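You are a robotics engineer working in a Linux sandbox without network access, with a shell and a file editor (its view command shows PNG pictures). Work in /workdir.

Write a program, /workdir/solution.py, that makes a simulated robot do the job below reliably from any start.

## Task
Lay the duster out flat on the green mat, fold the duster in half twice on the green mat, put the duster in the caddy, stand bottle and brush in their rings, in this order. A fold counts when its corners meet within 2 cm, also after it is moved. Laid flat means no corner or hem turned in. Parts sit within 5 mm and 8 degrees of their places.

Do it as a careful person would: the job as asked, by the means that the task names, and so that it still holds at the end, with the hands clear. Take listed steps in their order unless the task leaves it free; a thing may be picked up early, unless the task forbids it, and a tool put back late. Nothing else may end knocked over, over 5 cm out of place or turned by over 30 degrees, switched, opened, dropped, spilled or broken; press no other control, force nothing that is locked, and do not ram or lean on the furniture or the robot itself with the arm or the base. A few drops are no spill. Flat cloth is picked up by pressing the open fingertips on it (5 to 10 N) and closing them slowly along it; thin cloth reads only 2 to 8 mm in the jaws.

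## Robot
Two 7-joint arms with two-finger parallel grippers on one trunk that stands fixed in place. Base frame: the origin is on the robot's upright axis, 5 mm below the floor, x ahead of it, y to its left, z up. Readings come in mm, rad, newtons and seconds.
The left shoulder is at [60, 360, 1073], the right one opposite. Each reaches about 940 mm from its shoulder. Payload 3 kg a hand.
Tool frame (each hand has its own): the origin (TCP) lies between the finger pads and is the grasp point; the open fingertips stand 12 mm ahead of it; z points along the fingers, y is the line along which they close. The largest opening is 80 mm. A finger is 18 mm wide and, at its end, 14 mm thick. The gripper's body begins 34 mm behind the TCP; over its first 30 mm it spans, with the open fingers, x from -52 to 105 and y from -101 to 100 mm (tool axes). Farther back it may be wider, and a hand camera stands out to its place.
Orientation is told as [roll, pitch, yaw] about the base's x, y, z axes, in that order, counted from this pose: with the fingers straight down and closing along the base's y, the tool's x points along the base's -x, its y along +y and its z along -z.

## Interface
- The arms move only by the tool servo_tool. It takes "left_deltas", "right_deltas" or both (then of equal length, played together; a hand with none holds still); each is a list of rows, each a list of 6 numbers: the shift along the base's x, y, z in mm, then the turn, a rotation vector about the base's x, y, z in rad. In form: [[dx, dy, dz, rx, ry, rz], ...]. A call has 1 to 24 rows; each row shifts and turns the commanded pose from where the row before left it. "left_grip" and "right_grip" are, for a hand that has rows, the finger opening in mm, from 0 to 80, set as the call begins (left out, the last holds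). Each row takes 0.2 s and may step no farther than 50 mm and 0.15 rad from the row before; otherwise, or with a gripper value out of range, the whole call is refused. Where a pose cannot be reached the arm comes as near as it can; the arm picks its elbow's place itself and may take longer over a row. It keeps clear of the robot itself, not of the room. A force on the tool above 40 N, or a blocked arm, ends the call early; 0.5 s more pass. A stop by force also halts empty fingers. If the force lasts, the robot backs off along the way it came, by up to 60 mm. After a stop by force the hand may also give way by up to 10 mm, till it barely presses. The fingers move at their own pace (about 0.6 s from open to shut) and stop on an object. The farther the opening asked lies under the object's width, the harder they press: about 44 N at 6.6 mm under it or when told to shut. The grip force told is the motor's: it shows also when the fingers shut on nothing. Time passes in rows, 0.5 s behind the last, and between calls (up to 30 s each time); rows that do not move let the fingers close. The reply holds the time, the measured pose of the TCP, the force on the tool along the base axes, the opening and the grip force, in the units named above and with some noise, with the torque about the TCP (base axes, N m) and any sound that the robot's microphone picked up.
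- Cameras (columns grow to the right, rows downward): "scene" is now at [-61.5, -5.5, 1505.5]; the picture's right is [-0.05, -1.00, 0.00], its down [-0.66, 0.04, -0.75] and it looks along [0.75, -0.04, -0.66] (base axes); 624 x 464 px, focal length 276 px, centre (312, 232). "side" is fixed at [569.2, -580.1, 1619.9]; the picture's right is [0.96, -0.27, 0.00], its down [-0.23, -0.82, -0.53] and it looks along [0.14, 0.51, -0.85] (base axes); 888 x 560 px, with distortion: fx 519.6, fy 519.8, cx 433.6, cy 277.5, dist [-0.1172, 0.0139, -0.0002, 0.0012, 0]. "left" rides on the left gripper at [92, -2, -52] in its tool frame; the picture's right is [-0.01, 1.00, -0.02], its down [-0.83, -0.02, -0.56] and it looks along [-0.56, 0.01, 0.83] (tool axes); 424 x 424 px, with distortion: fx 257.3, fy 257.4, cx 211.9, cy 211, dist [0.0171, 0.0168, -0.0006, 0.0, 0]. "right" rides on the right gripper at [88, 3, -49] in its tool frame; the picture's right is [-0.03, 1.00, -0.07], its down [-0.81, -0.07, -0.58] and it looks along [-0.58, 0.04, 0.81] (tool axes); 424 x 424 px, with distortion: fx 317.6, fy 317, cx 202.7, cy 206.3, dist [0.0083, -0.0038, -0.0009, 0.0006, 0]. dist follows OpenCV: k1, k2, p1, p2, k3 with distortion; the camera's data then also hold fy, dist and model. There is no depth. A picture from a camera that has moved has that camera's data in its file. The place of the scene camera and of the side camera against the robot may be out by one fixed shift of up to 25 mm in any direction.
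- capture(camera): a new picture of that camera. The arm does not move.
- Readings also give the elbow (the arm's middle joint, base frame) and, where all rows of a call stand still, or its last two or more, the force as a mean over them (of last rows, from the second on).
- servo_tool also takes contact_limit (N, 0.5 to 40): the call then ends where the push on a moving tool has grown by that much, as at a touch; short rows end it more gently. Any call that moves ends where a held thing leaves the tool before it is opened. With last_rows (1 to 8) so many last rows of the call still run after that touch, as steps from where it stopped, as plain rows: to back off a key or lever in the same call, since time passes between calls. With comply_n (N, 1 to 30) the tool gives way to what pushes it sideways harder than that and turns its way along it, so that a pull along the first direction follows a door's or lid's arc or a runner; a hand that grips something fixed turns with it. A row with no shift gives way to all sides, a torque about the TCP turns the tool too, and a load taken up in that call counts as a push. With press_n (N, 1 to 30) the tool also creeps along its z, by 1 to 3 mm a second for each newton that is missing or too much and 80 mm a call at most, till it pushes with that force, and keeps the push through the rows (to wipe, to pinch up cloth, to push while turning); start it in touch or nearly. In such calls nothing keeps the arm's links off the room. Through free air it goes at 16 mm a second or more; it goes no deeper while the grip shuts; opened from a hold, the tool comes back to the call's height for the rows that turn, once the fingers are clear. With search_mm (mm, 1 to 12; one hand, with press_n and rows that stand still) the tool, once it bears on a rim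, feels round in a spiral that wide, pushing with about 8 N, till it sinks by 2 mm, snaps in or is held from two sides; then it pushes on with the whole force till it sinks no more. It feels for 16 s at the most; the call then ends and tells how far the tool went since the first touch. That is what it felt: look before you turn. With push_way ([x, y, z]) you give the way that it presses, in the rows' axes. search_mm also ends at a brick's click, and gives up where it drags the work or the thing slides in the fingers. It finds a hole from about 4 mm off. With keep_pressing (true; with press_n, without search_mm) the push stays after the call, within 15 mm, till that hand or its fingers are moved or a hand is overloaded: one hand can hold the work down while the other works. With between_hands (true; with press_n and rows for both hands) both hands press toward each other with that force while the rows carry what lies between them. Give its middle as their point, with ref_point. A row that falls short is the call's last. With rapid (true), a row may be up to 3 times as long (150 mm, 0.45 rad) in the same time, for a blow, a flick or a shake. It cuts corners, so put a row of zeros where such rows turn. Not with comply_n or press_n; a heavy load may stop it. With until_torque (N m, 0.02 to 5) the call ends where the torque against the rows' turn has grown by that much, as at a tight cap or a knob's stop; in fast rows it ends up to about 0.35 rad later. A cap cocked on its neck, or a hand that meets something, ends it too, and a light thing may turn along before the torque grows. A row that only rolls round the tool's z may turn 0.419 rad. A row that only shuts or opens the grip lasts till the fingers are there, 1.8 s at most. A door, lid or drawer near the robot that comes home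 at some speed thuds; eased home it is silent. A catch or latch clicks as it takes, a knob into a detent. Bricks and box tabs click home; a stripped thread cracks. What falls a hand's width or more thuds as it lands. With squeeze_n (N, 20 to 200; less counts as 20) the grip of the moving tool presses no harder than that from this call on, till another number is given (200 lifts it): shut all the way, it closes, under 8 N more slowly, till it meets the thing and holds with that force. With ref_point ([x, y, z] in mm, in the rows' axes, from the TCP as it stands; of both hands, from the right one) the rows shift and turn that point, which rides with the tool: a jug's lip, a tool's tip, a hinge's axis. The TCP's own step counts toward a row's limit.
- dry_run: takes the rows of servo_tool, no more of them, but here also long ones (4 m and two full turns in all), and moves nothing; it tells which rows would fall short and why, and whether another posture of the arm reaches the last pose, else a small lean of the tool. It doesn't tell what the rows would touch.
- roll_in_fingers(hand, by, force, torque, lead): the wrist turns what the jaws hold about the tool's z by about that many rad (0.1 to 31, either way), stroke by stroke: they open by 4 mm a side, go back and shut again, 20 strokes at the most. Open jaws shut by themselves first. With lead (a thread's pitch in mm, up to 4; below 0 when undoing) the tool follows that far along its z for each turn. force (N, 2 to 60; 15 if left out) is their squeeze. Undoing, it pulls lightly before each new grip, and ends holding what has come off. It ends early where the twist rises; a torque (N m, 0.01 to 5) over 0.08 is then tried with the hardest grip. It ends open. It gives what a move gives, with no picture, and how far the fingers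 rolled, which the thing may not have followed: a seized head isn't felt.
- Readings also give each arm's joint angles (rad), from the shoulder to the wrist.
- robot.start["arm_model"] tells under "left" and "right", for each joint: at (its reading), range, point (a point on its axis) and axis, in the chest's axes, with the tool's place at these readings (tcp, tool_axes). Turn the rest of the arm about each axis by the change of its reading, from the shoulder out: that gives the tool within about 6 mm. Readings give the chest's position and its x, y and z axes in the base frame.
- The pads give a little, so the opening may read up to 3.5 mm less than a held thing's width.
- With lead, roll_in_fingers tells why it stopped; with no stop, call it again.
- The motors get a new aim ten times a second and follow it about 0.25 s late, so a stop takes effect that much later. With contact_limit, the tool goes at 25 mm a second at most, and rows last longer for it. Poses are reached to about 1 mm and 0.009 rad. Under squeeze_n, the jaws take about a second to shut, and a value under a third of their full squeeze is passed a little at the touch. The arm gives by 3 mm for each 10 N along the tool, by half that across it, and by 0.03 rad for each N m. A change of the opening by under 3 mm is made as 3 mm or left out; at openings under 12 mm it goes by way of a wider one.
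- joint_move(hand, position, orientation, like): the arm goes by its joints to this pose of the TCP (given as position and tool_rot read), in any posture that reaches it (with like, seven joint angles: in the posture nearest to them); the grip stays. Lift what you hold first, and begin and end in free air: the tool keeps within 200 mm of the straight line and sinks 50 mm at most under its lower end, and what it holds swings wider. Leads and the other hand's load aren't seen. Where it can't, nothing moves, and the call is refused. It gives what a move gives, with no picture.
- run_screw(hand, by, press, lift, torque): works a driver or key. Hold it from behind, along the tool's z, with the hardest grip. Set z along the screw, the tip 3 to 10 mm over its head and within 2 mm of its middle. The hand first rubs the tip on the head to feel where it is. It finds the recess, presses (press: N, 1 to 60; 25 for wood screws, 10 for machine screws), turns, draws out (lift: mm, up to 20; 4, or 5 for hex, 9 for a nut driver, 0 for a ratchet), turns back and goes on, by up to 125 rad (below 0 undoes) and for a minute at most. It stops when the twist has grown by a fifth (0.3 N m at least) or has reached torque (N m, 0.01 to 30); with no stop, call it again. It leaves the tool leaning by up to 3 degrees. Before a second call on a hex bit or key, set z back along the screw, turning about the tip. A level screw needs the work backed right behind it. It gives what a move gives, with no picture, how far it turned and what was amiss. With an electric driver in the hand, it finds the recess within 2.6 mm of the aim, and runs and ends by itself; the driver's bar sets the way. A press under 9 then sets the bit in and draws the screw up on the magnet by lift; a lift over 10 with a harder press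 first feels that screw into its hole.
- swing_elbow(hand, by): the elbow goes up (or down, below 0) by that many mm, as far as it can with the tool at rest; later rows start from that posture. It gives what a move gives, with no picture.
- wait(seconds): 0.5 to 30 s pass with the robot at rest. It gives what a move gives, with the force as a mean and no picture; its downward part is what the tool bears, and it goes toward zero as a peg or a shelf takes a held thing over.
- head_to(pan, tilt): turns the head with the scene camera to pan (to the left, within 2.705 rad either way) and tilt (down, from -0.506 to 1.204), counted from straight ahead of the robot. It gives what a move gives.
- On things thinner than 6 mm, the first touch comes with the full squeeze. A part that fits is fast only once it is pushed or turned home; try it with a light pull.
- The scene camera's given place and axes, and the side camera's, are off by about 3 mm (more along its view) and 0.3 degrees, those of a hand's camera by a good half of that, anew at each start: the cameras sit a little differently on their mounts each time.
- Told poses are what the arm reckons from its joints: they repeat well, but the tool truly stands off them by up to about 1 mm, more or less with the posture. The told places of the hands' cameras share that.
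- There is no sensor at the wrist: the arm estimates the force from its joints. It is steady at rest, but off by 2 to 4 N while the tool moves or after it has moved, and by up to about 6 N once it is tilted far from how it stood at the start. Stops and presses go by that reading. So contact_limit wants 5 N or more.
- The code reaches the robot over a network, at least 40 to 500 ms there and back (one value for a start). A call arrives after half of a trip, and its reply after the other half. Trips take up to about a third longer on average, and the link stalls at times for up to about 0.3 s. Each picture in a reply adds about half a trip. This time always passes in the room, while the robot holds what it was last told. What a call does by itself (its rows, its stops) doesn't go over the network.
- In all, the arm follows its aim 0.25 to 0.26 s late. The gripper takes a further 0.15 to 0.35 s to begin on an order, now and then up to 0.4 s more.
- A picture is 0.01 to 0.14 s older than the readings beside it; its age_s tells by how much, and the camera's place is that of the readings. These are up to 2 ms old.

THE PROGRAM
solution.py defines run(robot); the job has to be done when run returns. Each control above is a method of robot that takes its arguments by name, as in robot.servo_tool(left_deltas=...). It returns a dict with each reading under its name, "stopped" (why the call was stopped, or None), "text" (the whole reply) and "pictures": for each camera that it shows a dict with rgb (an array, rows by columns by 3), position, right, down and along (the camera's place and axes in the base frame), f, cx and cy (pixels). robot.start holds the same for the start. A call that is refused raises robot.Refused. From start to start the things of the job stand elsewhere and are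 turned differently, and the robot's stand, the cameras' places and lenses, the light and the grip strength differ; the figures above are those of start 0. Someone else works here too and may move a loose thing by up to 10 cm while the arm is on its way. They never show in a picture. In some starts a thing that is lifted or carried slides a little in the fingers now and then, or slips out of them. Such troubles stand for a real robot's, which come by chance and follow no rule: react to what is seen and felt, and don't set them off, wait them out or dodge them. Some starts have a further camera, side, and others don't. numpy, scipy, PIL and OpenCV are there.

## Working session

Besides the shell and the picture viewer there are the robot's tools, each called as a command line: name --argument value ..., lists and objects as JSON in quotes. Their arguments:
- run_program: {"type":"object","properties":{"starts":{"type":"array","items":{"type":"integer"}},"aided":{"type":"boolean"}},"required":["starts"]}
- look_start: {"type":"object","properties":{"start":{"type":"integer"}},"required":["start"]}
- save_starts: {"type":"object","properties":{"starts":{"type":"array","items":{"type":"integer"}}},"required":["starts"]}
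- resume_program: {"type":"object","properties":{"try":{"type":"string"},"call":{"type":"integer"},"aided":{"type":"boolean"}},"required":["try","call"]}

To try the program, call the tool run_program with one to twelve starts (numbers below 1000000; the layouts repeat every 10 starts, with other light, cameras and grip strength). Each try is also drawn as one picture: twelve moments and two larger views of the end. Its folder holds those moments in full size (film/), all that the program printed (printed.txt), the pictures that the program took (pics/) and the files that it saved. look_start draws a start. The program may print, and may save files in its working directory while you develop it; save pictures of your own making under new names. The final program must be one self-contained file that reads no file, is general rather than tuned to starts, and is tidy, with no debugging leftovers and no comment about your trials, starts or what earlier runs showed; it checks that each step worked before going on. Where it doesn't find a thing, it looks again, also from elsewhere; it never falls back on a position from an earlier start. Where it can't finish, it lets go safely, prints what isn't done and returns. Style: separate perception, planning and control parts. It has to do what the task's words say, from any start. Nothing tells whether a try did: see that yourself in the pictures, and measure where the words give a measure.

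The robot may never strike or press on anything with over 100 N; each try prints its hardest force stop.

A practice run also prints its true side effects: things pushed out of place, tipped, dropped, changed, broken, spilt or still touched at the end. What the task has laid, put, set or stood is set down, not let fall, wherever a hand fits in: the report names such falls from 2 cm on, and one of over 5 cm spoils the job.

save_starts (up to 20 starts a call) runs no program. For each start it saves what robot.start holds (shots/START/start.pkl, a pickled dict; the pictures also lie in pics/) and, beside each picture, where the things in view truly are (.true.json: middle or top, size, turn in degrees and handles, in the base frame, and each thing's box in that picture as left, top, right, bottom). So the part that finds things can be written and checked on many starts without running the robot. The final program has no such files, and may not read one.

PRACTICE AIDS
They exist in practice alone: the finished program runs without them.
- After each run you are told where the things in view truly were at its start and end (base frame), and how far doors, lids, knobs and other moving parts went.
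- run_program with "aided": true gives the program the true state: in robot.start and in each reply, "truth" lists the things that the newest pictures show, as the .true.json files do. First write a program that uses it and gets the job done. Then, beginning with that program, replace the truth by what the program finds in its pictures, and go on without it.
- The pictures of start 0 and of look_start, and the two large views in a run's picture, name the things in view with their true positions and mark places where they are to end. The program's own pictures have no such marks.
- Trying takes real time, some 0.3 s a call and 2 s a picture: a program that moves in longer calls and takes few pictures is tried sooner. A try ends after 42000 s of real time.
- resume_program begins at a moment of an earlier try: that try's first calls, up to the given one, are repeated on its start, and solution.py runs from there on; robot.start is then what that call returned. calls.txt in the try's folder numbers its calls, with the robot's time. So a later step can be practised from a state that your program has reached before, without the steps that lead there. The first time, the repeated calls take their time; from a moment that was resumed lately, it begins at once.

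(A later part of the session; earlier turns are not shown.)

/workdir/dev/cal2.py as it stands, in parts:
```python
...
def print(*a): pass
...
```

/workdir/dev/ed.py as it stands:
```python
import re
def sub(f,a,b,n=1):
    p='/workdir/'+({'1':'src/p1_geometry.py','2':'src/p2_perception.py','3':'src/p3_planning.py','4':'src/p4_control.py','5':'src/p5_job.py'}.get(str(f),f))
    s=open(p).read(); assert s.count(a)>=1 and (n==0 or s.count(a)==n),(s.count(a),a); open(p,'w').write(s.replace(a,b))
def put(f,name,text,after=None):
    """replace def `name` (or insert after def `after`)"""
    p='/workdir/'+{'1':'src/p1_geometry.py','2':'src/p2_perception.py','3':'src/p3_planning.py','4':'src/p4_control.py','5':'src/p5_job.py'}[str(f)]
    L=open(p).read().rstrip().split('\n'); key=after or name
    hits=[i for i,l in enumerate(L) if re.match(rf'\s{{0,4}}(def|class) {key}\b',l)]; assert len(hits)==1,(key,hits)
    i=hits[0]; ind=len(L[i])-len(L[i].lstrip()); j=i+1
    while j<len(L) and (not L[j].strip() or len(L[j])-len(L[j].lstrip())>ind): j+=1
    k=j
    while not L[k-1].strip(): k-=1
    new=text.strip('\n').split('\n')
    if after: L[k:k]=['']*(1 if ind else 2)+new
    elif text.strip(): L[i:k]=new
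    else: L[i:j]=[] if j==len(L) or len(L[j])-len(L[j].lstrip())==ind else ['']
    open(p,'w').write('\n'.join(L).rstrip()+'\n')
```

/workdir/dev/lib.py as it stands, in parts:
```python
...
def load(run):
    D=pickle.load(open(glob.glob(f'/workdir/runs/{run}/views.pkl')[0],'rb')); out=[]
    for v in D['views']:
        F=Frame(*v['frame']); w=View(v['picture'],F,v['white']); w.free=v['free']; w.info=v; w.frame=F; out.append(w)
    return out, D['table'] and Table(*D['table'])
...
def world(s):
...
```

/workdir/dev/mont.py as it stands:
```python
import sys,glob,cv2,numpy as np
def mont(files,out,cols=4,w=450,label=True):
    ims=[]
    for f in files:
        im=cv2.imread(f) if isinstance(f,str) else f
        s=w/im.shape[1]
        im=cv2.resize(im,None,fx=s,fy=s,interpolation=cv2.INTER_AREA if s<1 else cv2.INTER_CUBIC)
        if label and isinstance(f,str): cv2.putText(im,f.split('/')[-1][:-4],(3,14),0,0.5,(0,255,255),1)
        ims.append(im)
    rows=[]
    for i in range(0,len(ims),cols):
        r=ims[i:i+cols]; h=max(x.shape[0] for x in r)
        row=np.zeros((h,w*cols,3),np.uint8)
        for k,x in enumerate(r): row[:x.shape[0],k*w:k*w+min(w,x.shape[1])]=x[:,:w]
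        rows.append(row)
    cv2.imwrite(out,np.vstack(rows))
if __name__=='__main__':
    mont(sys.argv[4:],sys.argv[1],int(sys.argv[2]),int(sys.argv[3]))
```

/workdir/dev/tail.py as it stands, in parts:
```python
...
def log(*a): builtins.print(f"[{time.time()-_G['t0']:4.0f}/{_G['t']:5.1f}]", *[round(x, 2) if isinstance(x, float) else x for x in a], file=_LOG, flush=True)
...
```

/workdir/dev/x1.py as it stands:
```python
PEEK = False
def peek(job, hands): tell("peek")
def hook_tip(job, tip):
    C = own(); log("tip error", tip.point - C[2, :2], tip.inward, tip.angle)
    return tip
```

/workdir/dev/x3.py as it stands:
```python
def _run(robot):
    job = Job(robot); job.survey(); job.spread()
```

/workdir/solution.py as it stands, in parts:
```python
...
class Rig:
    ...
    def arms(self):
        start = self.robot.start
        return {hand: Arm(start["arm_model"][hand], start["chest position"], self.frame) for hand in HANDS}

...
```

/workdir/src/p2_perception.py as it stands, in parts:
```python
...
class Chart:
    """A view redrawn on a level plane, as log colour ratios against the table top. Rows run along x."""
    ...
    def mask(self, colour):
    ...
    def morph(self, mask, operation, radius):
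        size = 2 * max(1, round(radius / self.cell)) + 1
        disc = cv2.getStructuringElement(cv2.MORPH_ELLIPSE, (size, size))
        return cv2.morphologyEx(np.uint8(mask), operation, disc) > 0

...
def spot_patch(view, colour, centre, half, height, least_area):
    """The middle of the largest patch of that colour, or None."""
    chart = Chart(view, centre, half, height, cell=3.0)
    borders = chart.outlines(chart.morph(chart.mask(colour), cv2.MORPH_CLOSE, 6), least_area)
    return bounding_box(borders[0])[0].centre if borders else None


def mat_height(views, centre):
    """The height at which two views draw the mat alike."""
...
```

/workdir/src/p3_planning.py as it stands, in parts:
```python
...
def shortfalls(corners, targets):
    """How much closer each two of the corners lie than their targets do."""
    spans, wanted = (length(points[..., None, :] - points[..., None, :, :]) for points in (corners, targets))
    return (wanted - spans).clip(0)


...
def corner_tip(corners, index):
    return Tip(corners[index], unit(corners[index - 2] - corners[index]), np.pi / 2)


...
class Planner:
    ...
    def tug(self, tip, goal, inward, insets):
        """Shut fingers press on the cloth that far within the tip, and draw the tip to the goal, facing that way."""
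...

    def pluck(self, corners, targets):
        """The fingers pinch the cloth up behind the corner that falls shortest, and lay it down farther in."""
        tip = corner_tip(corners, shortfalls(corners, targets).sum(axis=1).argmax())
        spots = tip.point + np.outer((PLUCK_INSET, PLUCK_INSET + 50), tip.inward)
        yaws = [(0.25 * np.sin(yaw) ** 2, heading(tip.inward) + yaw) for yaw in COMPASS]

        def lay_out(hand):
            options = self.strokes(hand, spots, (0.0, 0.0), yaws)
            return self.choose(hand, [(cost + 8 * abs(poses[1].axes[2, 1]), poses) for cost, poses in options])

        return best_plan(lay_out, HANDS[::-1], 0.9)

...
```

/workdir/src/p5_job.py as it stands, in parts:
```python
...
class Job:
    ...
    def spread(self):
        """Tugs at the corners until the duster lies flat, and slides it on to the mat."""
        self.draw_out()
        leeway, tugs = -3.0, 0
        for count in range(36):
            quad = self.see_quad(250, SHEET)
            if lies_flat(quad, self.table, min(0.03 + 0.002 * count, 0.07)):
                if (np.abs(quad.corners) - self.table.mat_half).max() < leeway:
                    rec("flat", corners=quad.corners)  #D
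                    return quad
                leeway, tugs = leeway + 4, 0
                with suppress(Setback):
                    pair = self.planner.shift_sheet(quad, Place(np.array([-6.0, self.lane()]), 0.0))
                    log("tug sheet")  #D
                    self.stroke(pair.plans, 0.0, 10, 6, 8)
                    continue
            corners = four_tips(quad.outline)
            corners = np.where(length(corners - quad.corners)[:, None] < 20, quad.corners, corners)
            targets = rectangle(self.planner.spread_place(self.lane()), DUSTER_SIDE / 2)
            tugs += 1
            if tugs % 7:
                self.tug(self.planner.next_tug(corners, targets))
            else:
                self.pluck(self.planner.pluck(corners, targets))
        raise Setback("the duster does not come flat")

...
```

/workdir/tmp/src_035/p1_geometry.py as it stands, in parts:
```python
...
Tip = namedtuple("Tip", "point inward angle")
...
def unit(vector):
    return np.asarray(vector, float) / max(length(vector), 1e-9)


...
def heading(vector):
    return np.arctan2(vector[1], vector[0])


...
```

run_program --starts '[60,65,75,70]' --aided true

```text
start 60: the program ran to its end; ended at 138 s after 62 calls; force stops 1, the hardest at 57 N; side effects: none; picture: runs/039_start60/film.png
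truly, at the start (base frame, mm): duster middle [757.0, -393.0, 763.0], its own corners [[747.0, -414.0, 747.0], [868.0, -434.0, 748.0], [732.0, -291.0, 749.0], [609.0, -460.0, 749.0]], 36% lying open; green mat top [772.0, -140.0, 745.0], turned -85.0 degrees; caddy top [666.0, 158.0, 749.0], turned -84.0 degrees; caddy middle [706.0, 162.0, 765.0], turned -84.0 degrees; shelf cleaner bottle middle [794.0, 369.0, 816.0], turned -98.0 degrees; round shelf brush middle [667.0, 312.0, 793.0], turned -75.0 degrees
truly, at the end (base frame, mm): duster middle [764.0, -175.0, 748.0], its own corners [[620.0, -344.0, 748.0], [926.0, -312.0, 748.0], [897.0, -8.0, 749.0], [604.0, -29.0, 750.0]], 95% lying open; green mat top [772.0, -140.0, 745.0], turned -85.0 degrees; caddy top [666.0, 158.0, 749.0], turned -84.0 degrees; caddy middle [706.0, 162.0, 765.0], turned -84.0 degrees; shelf cleaner bottle middle [794.0, 369.0, 816.0], turned -98.0 degrees; round shelf brush middle [667.0, 312.0, 793.0], turned -75.0 degrees
truly, parts that move: ceiling light switch turns from -7 (shut) to 7 (open) degrees: 7 at the start, 7 to 7 on the way, 7 at the end; shelf light switch turns from -7 (shut) to 7 (open) degrees: 7 at the start, 7 to 7 on the way, 7 at the end

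start 65: the program ran to its end; ended at 453 s after 208 calls; force stops 0; side effects: none; picture: runs/039_start65/film.png
truly, at the start (base frame, mm): duster middle [831.0, -393.0, 756.0], its own corners [[811.0, -406.0, 739.0], [896.0, -488.0, 739.0], [844.0, -273.0, 741.0], [685.0, -360.0, 741.0]], 33% lying open; green mat top [770.0, -208.0, 736.0], turned -89.0 degrees; caddy top [757.0, 81.0, 740.0], turned -79.0 degrees; caddy middle [796.0, 88.0, 756.0], turned -79.0 degrees; shelf cleaner bottle middle [813.0, 277.0, 807.0], turned -110.0 degrees; round shelf brush middle [689.0, 265.0, 784.0], turned -75.0 degrees
truly, at the end (base frame, mm): duster middle [743.0, -243.0, 739.0], its own corners [[589.0, -397.0, 739.0], [897.0, -397.0, 739.0], [897.0, -84.0, 741.0], [589.0, -89.0, 741.0]], 98% lying open; green mat top [770.0, -208.0, 736.0], turned -89.0 degrees; caddy top [757.0, 81.0, 740.0], turned -79.0 degrees; caddy middle [796.0, 88.0, 756.0], turned -79.0 degrees; shelf cleaner bottle middle [813.0, 277.0, 807.0], turned -110.0 degrees; round shelf brush middle [689.0, 265.0, 784.0], turned -75.0 degrees
truly, parts that move: ceiling light switch turns from -7 (shut) to 7 (open) degrees: 7 at the start, 7 to 7 on the way, 7 at the end; shelf light switch turns from -7 (shut) to 7 (open) degrees: 7 at the start, 7 to 7 on the way, 7 at the end

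start 75: the program ran to its end; ended at 262 s after 125 calls; force stops 0; side effects: none; picture: runs/039_start75/film.png
truly, at the start (base frame, mm): duster middle [831.0, -394.0, 756.0], its own corners [[811.0, -406.0, 739.0], [896.0, -488.0, 739.0], [843.0, -273.0, 741.0], [685.0, -361.0, 741.0]], 33% lying open; green mat top [770.0, -208.0, 736.0], turned -89.0 degrees; caddy top [757.0, 81.0, 740.0], turned -79.0 degrees; caddy middle [796.0, 88.0, 756.0], turned -79.0 degrees; shelf cleaner bottle middle [813.0, 277.0, 807.0], turned -110.0 degrees; round shelf brush middle [689.0, 264.0, 784.0], turned -75.0 degrees
truly, at the end (base frame, mm): duster middle [754.0, -247.0, 740.0], its own corners [[595.0, -395.0, 739.0], [904.0, -406.0, 739.0], [911.0, -96.0, 743.0], [611.0, -85.0, 741.0]], 97% lying open; green mat top [770.0, -208.0, 736.0], turned -89.0 degrees; caddy top [757.0, 81.0, 740.0], turned -79.0 degrees; caddy middle [796.0, 88.0, 756.0], turned -79.0 degrees; shelf cleaner bottle middle [813.0, 277.0, 807.0], turned -110.0 degrees; round shelf brush middle [689.0, 264.0, 784.0], turned -75.0 degrees

start 70: the program ran to its end; ended at 162 s after 65 calls; force stops 0; side effects: none; picture: runs/039_start70/film.png
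truly, at the start (base frame, mm): duster middle [757.0, -393.0, 763.0], its own corners [[747.0, -414.0, 747.0], [868.0, -434.0, 748.0], [732.0, -291.0, 749.0], [609.0, -460.0, 749.0]], 36% lying open; green mat top [772.0, -140.0, 745.0], turned -85.0 degrees; caddy top [666.0, 158.0, 749.0], turned -84.0 degrees; caddy middle [706.0, 162.0, 765.0], turned -84.0 degrees; shelf cleaner bottle middle [794.0, 369.0, 816.0], turned -98.0 degrees; round shelf brush middle [667.0, 312.0, 793.0], turned -75.0 degrees
truly, at the end (base frame, mm): duster middle [766.0, -177.0, 750.0], its own corners [[631.0, -351.0, 748.0], [934.0, -312.0, 748.0], [893.0, -1.0, 754.0], [597.0, -39.0, 750.0]], 98% lying open; green mat top [772.0, -140.0, 745.0], turned -85.0 degrees; caddy top [666.0, 158.0, 749.0], turned -84.0 degrees; caddy middle [706.0, 162.0, 765.0], turned -84.0 degrees; shelf cleaner bottle middle [794.0, 369.0, 816.0], turned -98.0 degrees; round shelf brush middle [667.0, 312.0, 793.0], turned -75.0 degrees
truly, parts that move: ceiling light switch turns from -7 (shut) to 7 (open) degrees: 7 at the start, 7 to 7 on the way, 7 at the end; shelf light switch turns from -7 (shut) to 7 (open) degrees: 7 at the start, 7 to 7 on the way, 7 at the end
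```

```bash
cd /workdir && cat > dev/sq.py <<'E'
import sys,glob,re,numpy as np
for n in sys.argv[1:]:
  for f in sorted(glob.glob(f'/workdir/runs/{n}*/log.txt')):
    o=[]
    for l in open(f):
        if '] hems' in l: break
        if 'TRUE v' in l:
            C=np.array(eval(re.search(r'\[\[.*\]\]',l).group())); s=np.linalg.norm(C-np.roll(C,-1,0),axis=1); last=f"{s.min():.0f}@{s.argmin()}"
        elif '] quad' in l:
            a=re.findall(r'\[([^\]]*)\]',l); o.append(f"{last}/{min(map(float,a[2].split())):.0f}b{max(map(float,a[3].split())):.0f}")
        elif 'tug sheet' in l: o.append('S')
        elif '] tug' in l:
            p=np.array(re.findall(r'\[([^\]]*)\]',l)[1].split(),float); o.append('T%d'%np.linalg.norm(C[:,:2]-p,axis=1).argmin())
        elif '] pluck' in l:
            p=np.array(re.findall(r'\[([^\]]*)\]',l)[1].split(),float); o.append('P%d'%np.linalg.norm(C-p,axis=1).argmin())
        elif '] up' in l: o.append('w'+l.split()[-1])
        elif 'STOP' in l or 'Setback' in l or 'Error' in l: o.append('\n'+l.strip()[:160]+'\n')
    print(f.split('/')[-2],' '.join(o))
E
python dev/sq.py 039; tail -22 runs/039_start60/log.txt | cut -c1-200
```

```text
039_start60 T2 
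[  63/ 64.1]   STOP servo_tool stopped in row 5 (right hand): the force on the tool passed its limit at 57 N (the readings are from after the stop); the command
 200@0/233b18 T3 289@0/292b14 T3 308@1/311b7 S 293@2/309b6
039_start65 T2 133@0/183b24 T3 248@0/303b32 T0 248@0/298b24 T0 250@0/295b24 T1 263@0/301b33 T2 277@3/302b21 T0 280@3/303b14 P1 w5.5 222@1/252b23 T1 249@1/261b22 T2 290@0/297b21 T3 301@0/297b11 T2 303@3/306b13 S 282@2/296b13 T3 301@0/303b10 S 288@2/296b11 T0 292@2/293b13 T3 307@0/308b13 S 287@2/297b8 T3 298@0/296b5 T0 308@2/310b13
039_start70 T2 242@2/299b28 T0 259@2/297b24 T3 308@2/317b7 S 298@2/314b8
039_start75 T2 155@0/199b24 T3 244@0/300b34 T0 242@0/295b22 T0 245@0/301b25 T1 266@0/309b34 T2 270@3/303b26 T3 281@0/308b17 S 288@0/297b4 T0 300@2/307b12 S 291@0/299b5 T0 299@2/309b11
[  17/ 24.7] touch 2.5
[  25/ 34.7] caddy [-43.6 308.8] 0.02
[  33/ 45.9]   TRUE v2 [[-48, -271, 2], [71, -300, 3], [-53, -147, 4], [-189, -305, 4]] open 0.36 top 59
[  33/ 45.9] tip error [3.7 1.8] [ 0.3 -1. ] 2.63
[  33/ 45.9] no plan left -11.83
[  33/ 45.9] tug right [ -46. -158.] [ 73. 126.] 0.5
[  63/ 64.1]   STOP servo_tool stopped in row 5 (right hand): the force on the tool passed its limit at 57 N (the readings are from after the stop); the commanded pose is now the me
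[  68/ 71.1]   TRUE v3 [[-52, -284, 3], [124, -189, 6], [85, 116, 5], [-167, -58, 4]] open 0.77 top 27
[  68/ 71.1] quad [   9.7 -106.5] 0.49 [325. 312. 233. 289.] [ 5.  6. 18. 12.] 18 0.79
[  69/ 71.1] tug right [-159.  -70.] [-187.   80.] 0.0
[  91/ 89.2]   TRUE v4 [[-165, -220, 3], [122, -188, 3], [119, 116, 5], [-190, 94, 5]] open 0.91 top 26
[  91/ 89.2] quad [-28.  -52.2] 0.1 [301. 315. 292. 304.] [14.  1.  7. 10.] 24 0.9
[  91/ 89.2] tug right [-174.   68.] [-187.   98.] 0.0
[ 109/104.1]   TRUE v5 [[-196, -193, 3], [115, -183, 3], [111, 125, 4], [-200, 122, 5]] open 0.99 top 7
[ 109/104.1] quad [-40.8 -33.2] 0.02 [321. 311. 313. 323.] [1. 1. 4. 7.] 8 0.99
[ 109/104.1] no plan left -5.48
[ 109/104.1] no plan left 0.01
[ 109/104.1] tug sheet
[ 140/137.2]   TRUE v6 [[-169, -191, 3], [139, -184, 3], [134, 122, 4], [-159, 125, 5]] open 0.95 top 13
[ 140/137.2] quad [-14.1 -35.2] -0.0 [309. 316. 314. 318.] [4. 1. 6. 2.] 6 0.98
[ 140/137.2] END calls 62
```

```bash
cd /workdir && cat > tmp/t.py <<'E'
exec(open('/workdir/dev/lib.py').read())
P,C,parts,F=world(0)
for pt,inw in (((-49.3,-145.2),(0.27,-0.96)),((-46,-144),(0.35,-0.93)),((-49.3,-145.2),(0.33,-0.94))):
    p=P.tug(Tip(np.array(pt),unit(inw),2.6),np.array([100,140.]),unit((-.6,-1)),[13])
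    print(p.hand,p.score)
    for q,po in zip(p.postures,p.poses): print(q,po.point,round(np.arccos(-po.axes[2,2]),2),round(heading(po.axes[:,0]),2))
E
python tmp/t.py; sed -n 20,34p runs/039_start60/calls.txt; grep -h -B1 STOP runs/03[4-9]*/log.txt | cut -c1-150
```

```text
right 0.10703382508182058
[-0.37  0.79  0.54  1.64 -0.5   0.85 -3.52] [ -45.78 -157.71   96.  ] 0.0 0.67
[-0.34  0.94  0.5   1.59 -0.6   0.76 -3.47] [ -45.78 -157.71   16.  ] 0.0 0.67
[-0.19  1.01  0.45  1.44 -0.52  0.82 -3.29] [ -17.96 -100.4    16.  ] 0.0 0.5
[-0.    1.09  0.35  1.22 -0.4   0.89 -3.14] [  9.86 -43.09  16.  ] 0.0 0.34
[ 0.16  1.22  0.26  0.96 -0.3   0.95 -2.99] [37.21 14.12 16.37] 0.04 0.18
[ 0.26  1.23  0.18  0.99 -0.25  0.66 -2.77] [62.31 70.62 18.95] 0.28 0.0
[ 0.35  1.32  0.09  1.   -0.25  0.15 -2.5 ] [ 86.18 126.37  22.43] 0.68 -0.26
right 0.6907406213038783
[ 0.24  0.72 -0.18  1.64  0.16  0.8  -2.42] [ -41.42 -156.17   96.  ] 0.0 -0.82
[ 0.2   0.87 -0.13  1.6   0.16  0.68 -2.41] [ -41.42 -156.17   16.  ] 0.0 -0.82
[ 0.28  0.94 -0.13  1.45  0.16  0.75 -2.15] [-17.47 -99.16  16.  ] 0.0 -1.0
[ 0.34  1.05 -0.14  1.26  0.16  0.85 -1.88] [  6.47 -42.16  16.  ] 0.0 -1.18
[ 0.38  1.2  -0.13  0.95  0.15  0.99 -1.62] [30.42 14.84 16.  ] 0.0 -1.36
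[ 0.44  1.22 -0.12  0.97  0.16  0.76 -1.38] [52.08 71.18 18.9 ] 0.2 -1.53
[ 0.5   1.28 -0.12  0.98  0.2   0.42 -1.18] [ 73.09 127.    22.3 ] 0.48 -1.67
right 0.024142697153965997
[-0.4   0.8   0.58  1.64 -0.54  0.87 -3.56] [ -44.99 -157.47   96.  ] 0.0 0.73
[-0.37  0.96  0.54  1.58 -0.64  0.78 -3.51] [ -44.99 -157.47   16.  ] 0.0 0.73
[-0.21  1.02  0.49  1.43 -0.57  0.83 -3.32] [ -17.33 -100.2    16.  ] 0.0 0.55
[-0.02  1.1   0.39  1.22 -0.44  0.9  -3.17] [ 10.33 -42.94  16.  ] nan 0.38
[ 0.15  1.22  0.28  0.96 -0.33  0.96 -3.  ] [37.52 14.22 16.36] 0.04 0.2
[ 0.25  1.23  0.2   0.99 -0.28  0.66 -2.77] [62.46 70.67 18.91] 0.28 0.02
[ 0.35  1.32  0.1   1.   -0.27  0.15 -2.49] [ 86.18 126.37  22.43] 0.68 -0.26
20 35.5 s capture
21 39.4 s servo_tool
22 42.9 s servo_tool
23 43.1 s capture
24 45.9 s servo_tool
25 46.1 s capture
26 52.1 s servo_tool
27 53.4 s servo_tool
28 55.3 s servo_tool
29 56.5 s servo_tool
30 62.3 s servo_tool
31 64.1 s servo_tool
32 65.5 s servo_tool
33 71.1 s servo_tool
34 71.3 s capture
[  30/ 39.2] tug right [ -49. -152.] [ 73. 127.] 0.5
[  54/ 55.7]   STOP servo_tool stopped in row 5 (right hand): the force on the tool passed its limit at 49 N (the readings are from after the stop); t
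--
[  33/ 45.9] tug right [ -46. -158.] [ 73. 126.] 0.5
[  63/ 64.1]   STOP servo_tool stopped in row 5 (right hand): the force on the tool passed its limit at 57 N (the readings are from after the stop); t/workdir/tmp/t.py:6: RuntimeWarning: invalid value encountered in arccos
  for q,po in zip(p.postures,p.poses): print(q,po.point,round(np.arccos(-po.axes[2,2]),2),round(heading(po.axes[:,0]),2))
```

```bash
cd /workdir && cat > tmp/t.py <<'E'
exec(open('/workdir/dev/lib.py').read())
P,C,parts,F=world(0)
p=P.tug(Tip(np.array((-49.3,-145.2)),unit((0.35,-0.93)),2.6),np.array([100,140.]),unit((-.6,-1)),[13])
if p.poses[-1].point[0]>80: p=P.tug(Tip(np.array((-46,-144)),unit((0.35,-0.93)),2.6),np.array([100,140.]),unit((-.6,-1)),[13])
a,b=p.poses[-2:]
row=np.r_[F.axes@(b.point-a.point),F.axes@Rotation.from_matrix(b.axes@a.axes.T).as_rotvec()]/6
print(b.axes, P.arms['right'].low,P.arms['right'].high,P.arms['right'].span,P.arms['right'].wrist)
open('/workdir/solution.py','w').write(f'''
def run(robot):
    def P(r): print(r["right_position"],r["right_tool_rot"],r["right_ft_force"],r["right_joint angles"],r["right_gripper_width"],r.get("stopped"))
    P(robot.start)
    for k in range(6):
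        r=robot.servo_tool(right_deltas=[{row.tolist()}],press_n=7,push_way=[0,0,-1]); P(r)
        if r["stopped"]: print(r["text"][:500]); break
''')
E
python tmp/t.py
```

```text
[[-0.1  -0.9   0.44]
 [-0.97  0.18  0.15]
 [-0.22 -0.41 -0.89]] [-2.86 -1.73 -1.2   0.5  -2.86  0.   -3.65] [2.86 1.73 1.2  3.04 2.86 3.12 2.08] 719.3185378187438 [-85.03  22.66 206.97]
```

resume_program --try "039_start60" --call 30

```text
start 60: the program ran to its end; ended at 68 s after 6 calls; force stops 1, the hardest at 40 N; side effects: wj duster is still touched; picture: runs/040_start60/film.png
truly, at the start (base frame, mm): duster middle [757.0, -393.0, 763.0], its own corners [[747.0, -414.0, 747.0], [868.0, -434.0, 748.0], [732.0, -291.0, 749.0], [609.0, -460.0, 749.0]], 36% lying open; green mat top [772.0, -140.0, 745.0], turned -85.0 degrees; caddy top [666.0, 158.0, 749.0], turned -84.0 degrees; caddy middle [706.0, 162.0, 765.0], turned -84.0 degrees; shelf cleaner bottle middle [794.0, 369.0, 816.0], turned -98.0 degrees; round shelf brush middle [667.0, 312.0, 793.0], turned -75.0 degrees
truly, at the end (base frame, mm): duster middle [801.0, -234.0, 750.0], its own corners [[760.0, -448.0, 748.0], [913.0, -312.0, 751.0], [847.0, -7.0, 748.0], [612.0, -205.0, 749.0]], 78% lying open; green mat top [772.0, -140.0, 745.0], turned -85.0 degrees; caddy top [666.0, 158.0, 749.0], turned -84.0 degrees; caddy middle [706.0, 162.0, 765.0], turned -84.0 degrees; shelf cleaner bottle middle [794.0, 369.0, 816.0], turned -98.0 degrees; round shelf brush middle [667.0, 312.0, 793.0], turned -75.0 degrees
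truly, parts that move: ceiling light switch turns from -7 (shut) to 7 (open) degrees: 7 at the start, 7 to 7 on the way, 7 at the end; shelf light switch turns from -7 (shut) to 7 (open) degrees: 7 at the start, 7 to 7 on the way, 7 at the end
[818.8, -66.4, 760.8] [-0.164, -0.125, 1.288] [-1.5, -2.4, 4.9] [0.297, 1.229, 0.126, 0.969, -0.164, 0.745, -0.843] 0.0 None
[821.5, -56.8, 761.1] [-0.192, -0.164, 1.267] [-2.2, -2.0, 5.5] [0.305, 1.232, 0.124, 0.977, -0.159, 0.688, -0.808] 0.0 None
[824.0, -47.1, 761.5] [-0.216, -0.203, 1.239] [-0.9, -1.5, 4.7] [0.318, 1.239, 0.119, 0.983, -0.155, 0.634, -0.766] 0.0 None
[827.3, -37.7, 761.7] [-0.244, -0.243, 1.22] [0.6, -1.7, 4.8] [0.33, 1.25, 0.112, 0.981, -0.152, 0.576, -0.73] 0.0 None
[830.0, -29.2, 761.9] [-0.267, -0.29, 1.199] [0.6, -4.6, 8.2] [0.337, 1.257, 0.108, 0.988, -0.145, 0.513, -0.696] 0.0 None
[832.8, -18.8, 762.4] [-0.292, -0.33, 1.173] [-1.9, -2.7, 6.8] [0.358, 1.272, 0.093, 0.976, -0.141, 0.461, -0.646] 0.0 None
[833.7, -12.8, 763.0] [-0.306, -0.354, 1.164] [1.4, -1.4, 3.0] [0.368, 1.279, 0.086, 0.97, -0.141, 0.433, -0.621] 0.0 stopped in row 1 (right hand): the force on the tool passed its limit at 40 N (the readings are from after the stop); the commanded pose is now the measured one
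time_s: 67.8
left_position: [397.0, 401.3, 1092.8]
left_tool_rot: [0.002, 0.002, 0.122]
left_ft_force: [-0.4, -0.2, -0.7]
left_moment: [-0.12, -0.17, -0.1]
left_gripper_width: 80.2
left_finger_force: 0.0
left_joint angles: [-0.372, -0.696, 0.222, 2.641, 0.15, 1.192, -0.136]
left_elbow: [-64.9, 292.0, 1366.8]
right_position: [833.7, -12.8, 763.0]
right_tool_rot: [-0.306, -0.354, 1.164]
right_ft_force: [1.4, -1.4, 3.0]
right_moment: [0.12, 0.19, 0.03]
right_gripper_width: 0.0
right_finger_force: 1
```

```bash
cd /workdir && cat > tmp/e.py <<'E'
exec(open('/workdir/dev/ed.py').read())
sub(3,'''    def pluck(self, corners, targets):
        """The fingers pinch the cloth up behind the corner that falls shortest, and lay it down farther in."""
        tip = corner_tip(corners, shortfalls(corners, targets).sum(axis=1).argmax())
''','''    def pluck(self, tip):
        """The fingers pinch the cloth up behind the tip, and lay it down farther in."""
''')
sub(5,"""                self.pluck(self.planner.pluck(corners, targets))""","""                missing = shortfalls(corners, targets).sum(axis=1) + 2 * quad.bluntness
                self.pluck(self.planner.pluck(corner_tip(corners, missing.argmax())))""")
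E
python tmp/e.py; cat > dev/x5.py <<'E'
def hook_tip(job, tip): return tip._replace(inward=unit((0.26,-0.96)), point=np.array([-49.3,-145.2]))
E
python dev/build.py dev/x1.py dev/x3.py dev/x5.py
```

```text
1511 lines
```

run_program --starts '[60,80]' --aided true

```text
start 60: the program ran to its end; ended at 168 s after 79 calls; force stops 0; side effects: none; picture: runs/041_start60/film.png
truly, at the start (base frame, mm): duster middle [757.0, -393.0, 763.0], its own corners [[747.0, -414.0, 747.0], [868.0, -434.0, 748.0], [732.0, -291.0, 749.0], [609.0, -460.0, 749.0]], 36% lying open; green mat top [772.0, -140.0, 745.0], turned -85.0 degrees; caddy top [666.0, 158.0, 749.0], turned -84.0 degrees; caddy middle [706.0, 162.0, 765.0], turned -84.0 degrees; shelf cleaner bottle middle [794.0, 369.0, 816.0], turned -98.0 degrees; round shelf brush middle [667.0, 312.0, 793.0], turned -75.0 degrees
truly, at the end (base frame, mm): duster middle [767.0, -180.0, 748.0], its own corners [[626.0, -350.0, 748.0], [931.0, -322.0, 748.0], [905.0, -13.0, 750.0], [601.0, -39.0, 750.0]], 98% lying open; green mat top [772.0, -140.0, 745.0], turned -85.0 degrees; caddy top [666.0, 158.0, 749.0], turned -84.0 degrees; caddy middle [706.0, 162.0, 765.0], turned -84.0 degrees; shelf cleaner bottle middle [794.0, 369.0, 816.0], turned -98.0 degrees; round shelf brush middle [667.0, 312.0, 793.0], turned -75.0 degrees
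truly, parts that move: ceiling light switch turns from -7 (shut) to 7 (open) degrees: 7 at the start, 7 to 7 on the way, 7 at the end; shelf light switch turns from -7 (shut) to 7 (open) degrees: 7 at the start, 7 to 7 on the way, 7 at the end

start 80: the program ran to its end; ended at 17 s after 10 calls; force stops 1, the hardest at 40 N; side effects: none; picture: runs/041_start80/film.png
truly, at the start (base frame, mm): duster middle [757.0, -393.0, 763.0], its own corners [[747.0, -414.0, 747.0], [868.0, -434.0, 748.0], [732.0, -291.0, 749.0], [609.0, -460.0, 749.0]], 36% lying open; green mat top [772.0, -140.0, 745.0], turned -85.0 degrees; caddy top [666.0, 158.0, 749.0], turned -84.0 degrees; caddy middle [706.0, 162.0, 765.0], turned -84.0 degrees; shelf cleaner bottle middle [794.0, 369.0, 816.0], turned -98.0 degrees; round shelf brush middle [667.0, 312.0, 793.0], turned -75.0 degrees
truly, at the end (base frame, mm): duster middle [757.0, -393.0, 763.0], its own corners [[747.0, -414.0, 747.0], [868.0, -434.0, 748.0], [732.0, -291.0, 749.0], [609.0, -460.0, 749.0]], 36% lying open; green mat top [772.0, -140.0, 745.0], turned -85.0 degrees; caddy top [666.0, 158.0, 749.0], turned -84.0 degrees; caddy middle [706.0, 162.0, 765.0], turned -84.0 degrees; shelf cleaner bottle middle [794.0, 369.0, 816.0], turned -98.0 degrees; round shelf brush middle [667.0, 312.0, 793.0], turned -75.0 degrees
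```

```bash
cd /workdir && python dev/sq.py 041; grep -h -m1 "] tug" runs/041*/log.txt
```

```text
041_start60 T2 217@0/250b23 T0 271@0/276b15 T3 281@0/283b9 T1 286@0/298b11 T0 309@2/312b8 S 305@2/313b4
041_start80 
[  12/ 17.0]   STOP servo_tool stopped in row 3 (right hand): the force on the tool passed its limit at 40 N (the readings are from after the stop); the command
 
raise Setback(f"a move was cut short ({stopped})")
 
<run_path>.Setback: a move was cut short (stopped in row 3 (right hand): the force on the tool passed its limit at 40 N (the readings are from after the stop); 

[  32/ 45.3] tug right [ -46. -158.] [ 73. 126.] 0.5
```

```bash
cd /workdir && cut -c1-160 runs/041_start80/log.txt | head -12; cat > tmp/t.py <<'E'
exec(open('/workdir/dev/lib.py').read())
V,T=load('041_start80')
print([v.info['camera'] for v in V])
near=spot_patch(V[0],"green",(750,0),np.array([400.,900.]),0.,30000); print(near)
views=V[-2:]; print(mat_height(views,near))
for layer,cell in(('redness',4.),('light',2.)):
  o=[]
  for height in np.arange(-60,40,5.):
    first, second = (Chart(view, near, 240.0, height, cell) for view in views)
    mat = first.morph(first.mask("green") | second.mask("green"), cv2.MORPH_DILATE, 4)
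    shared = mat & first.seen & second.seen
    d = (getattr(first, layer) - getattr(second, layer))[shared]
    o.append(round(1000*np.abs(d - np.median(d)).mean()))
  print(o)
E
python tmp/t.py; python dev/mont.py tmp/m.png 3 424 $(ls runs/041_start80/pics/0*[1-9]_*.png | sed -n '1p;3p;4p')
```

```text
[  12/ 17.0]   STOP servo_tool stopped in row 3 (right hand): the force on the tool passed its limit at 40 N (the readings are from after the stop); the command
[  12/ 17.0] Traceback (most recent call last):
  File "solution.py", line 1501, in run
    try: _run(_Spy(robot))
         ~~~~^^^^^^^^^^^^^
  File "solution.py", line 1510, in _run
    job = Job(robot); job.survey(); job.spread()
                      ~~~~~~~~~~^^
  File "solution.py", line 1136, in survey
    rig.press_down({"right": raised(spot.poses[1], -8)}, 20, 5)
    ~~~~~~~~~~~~~~^^^^^^^^^^^^^^^^^^^^^^^^^^^^^^^^^^^^^^^^^^^^^
  File "solution.py", line 1073, in press_down
['scene', 'right', 'right', 'right']
[ 758.01 -122.75]
-20.5
[74, 72, 69, 66, 63, 58, 51, 41, 31, 35, 45, 54, 61, 67, 73, 79, 82, 81, 85, 99]
[142, 139, 135, 130, 125, 117, 104, 83, 68, 86, 109, 123, 133, 141, 150, 158, 160, 153, 158, 183]
```

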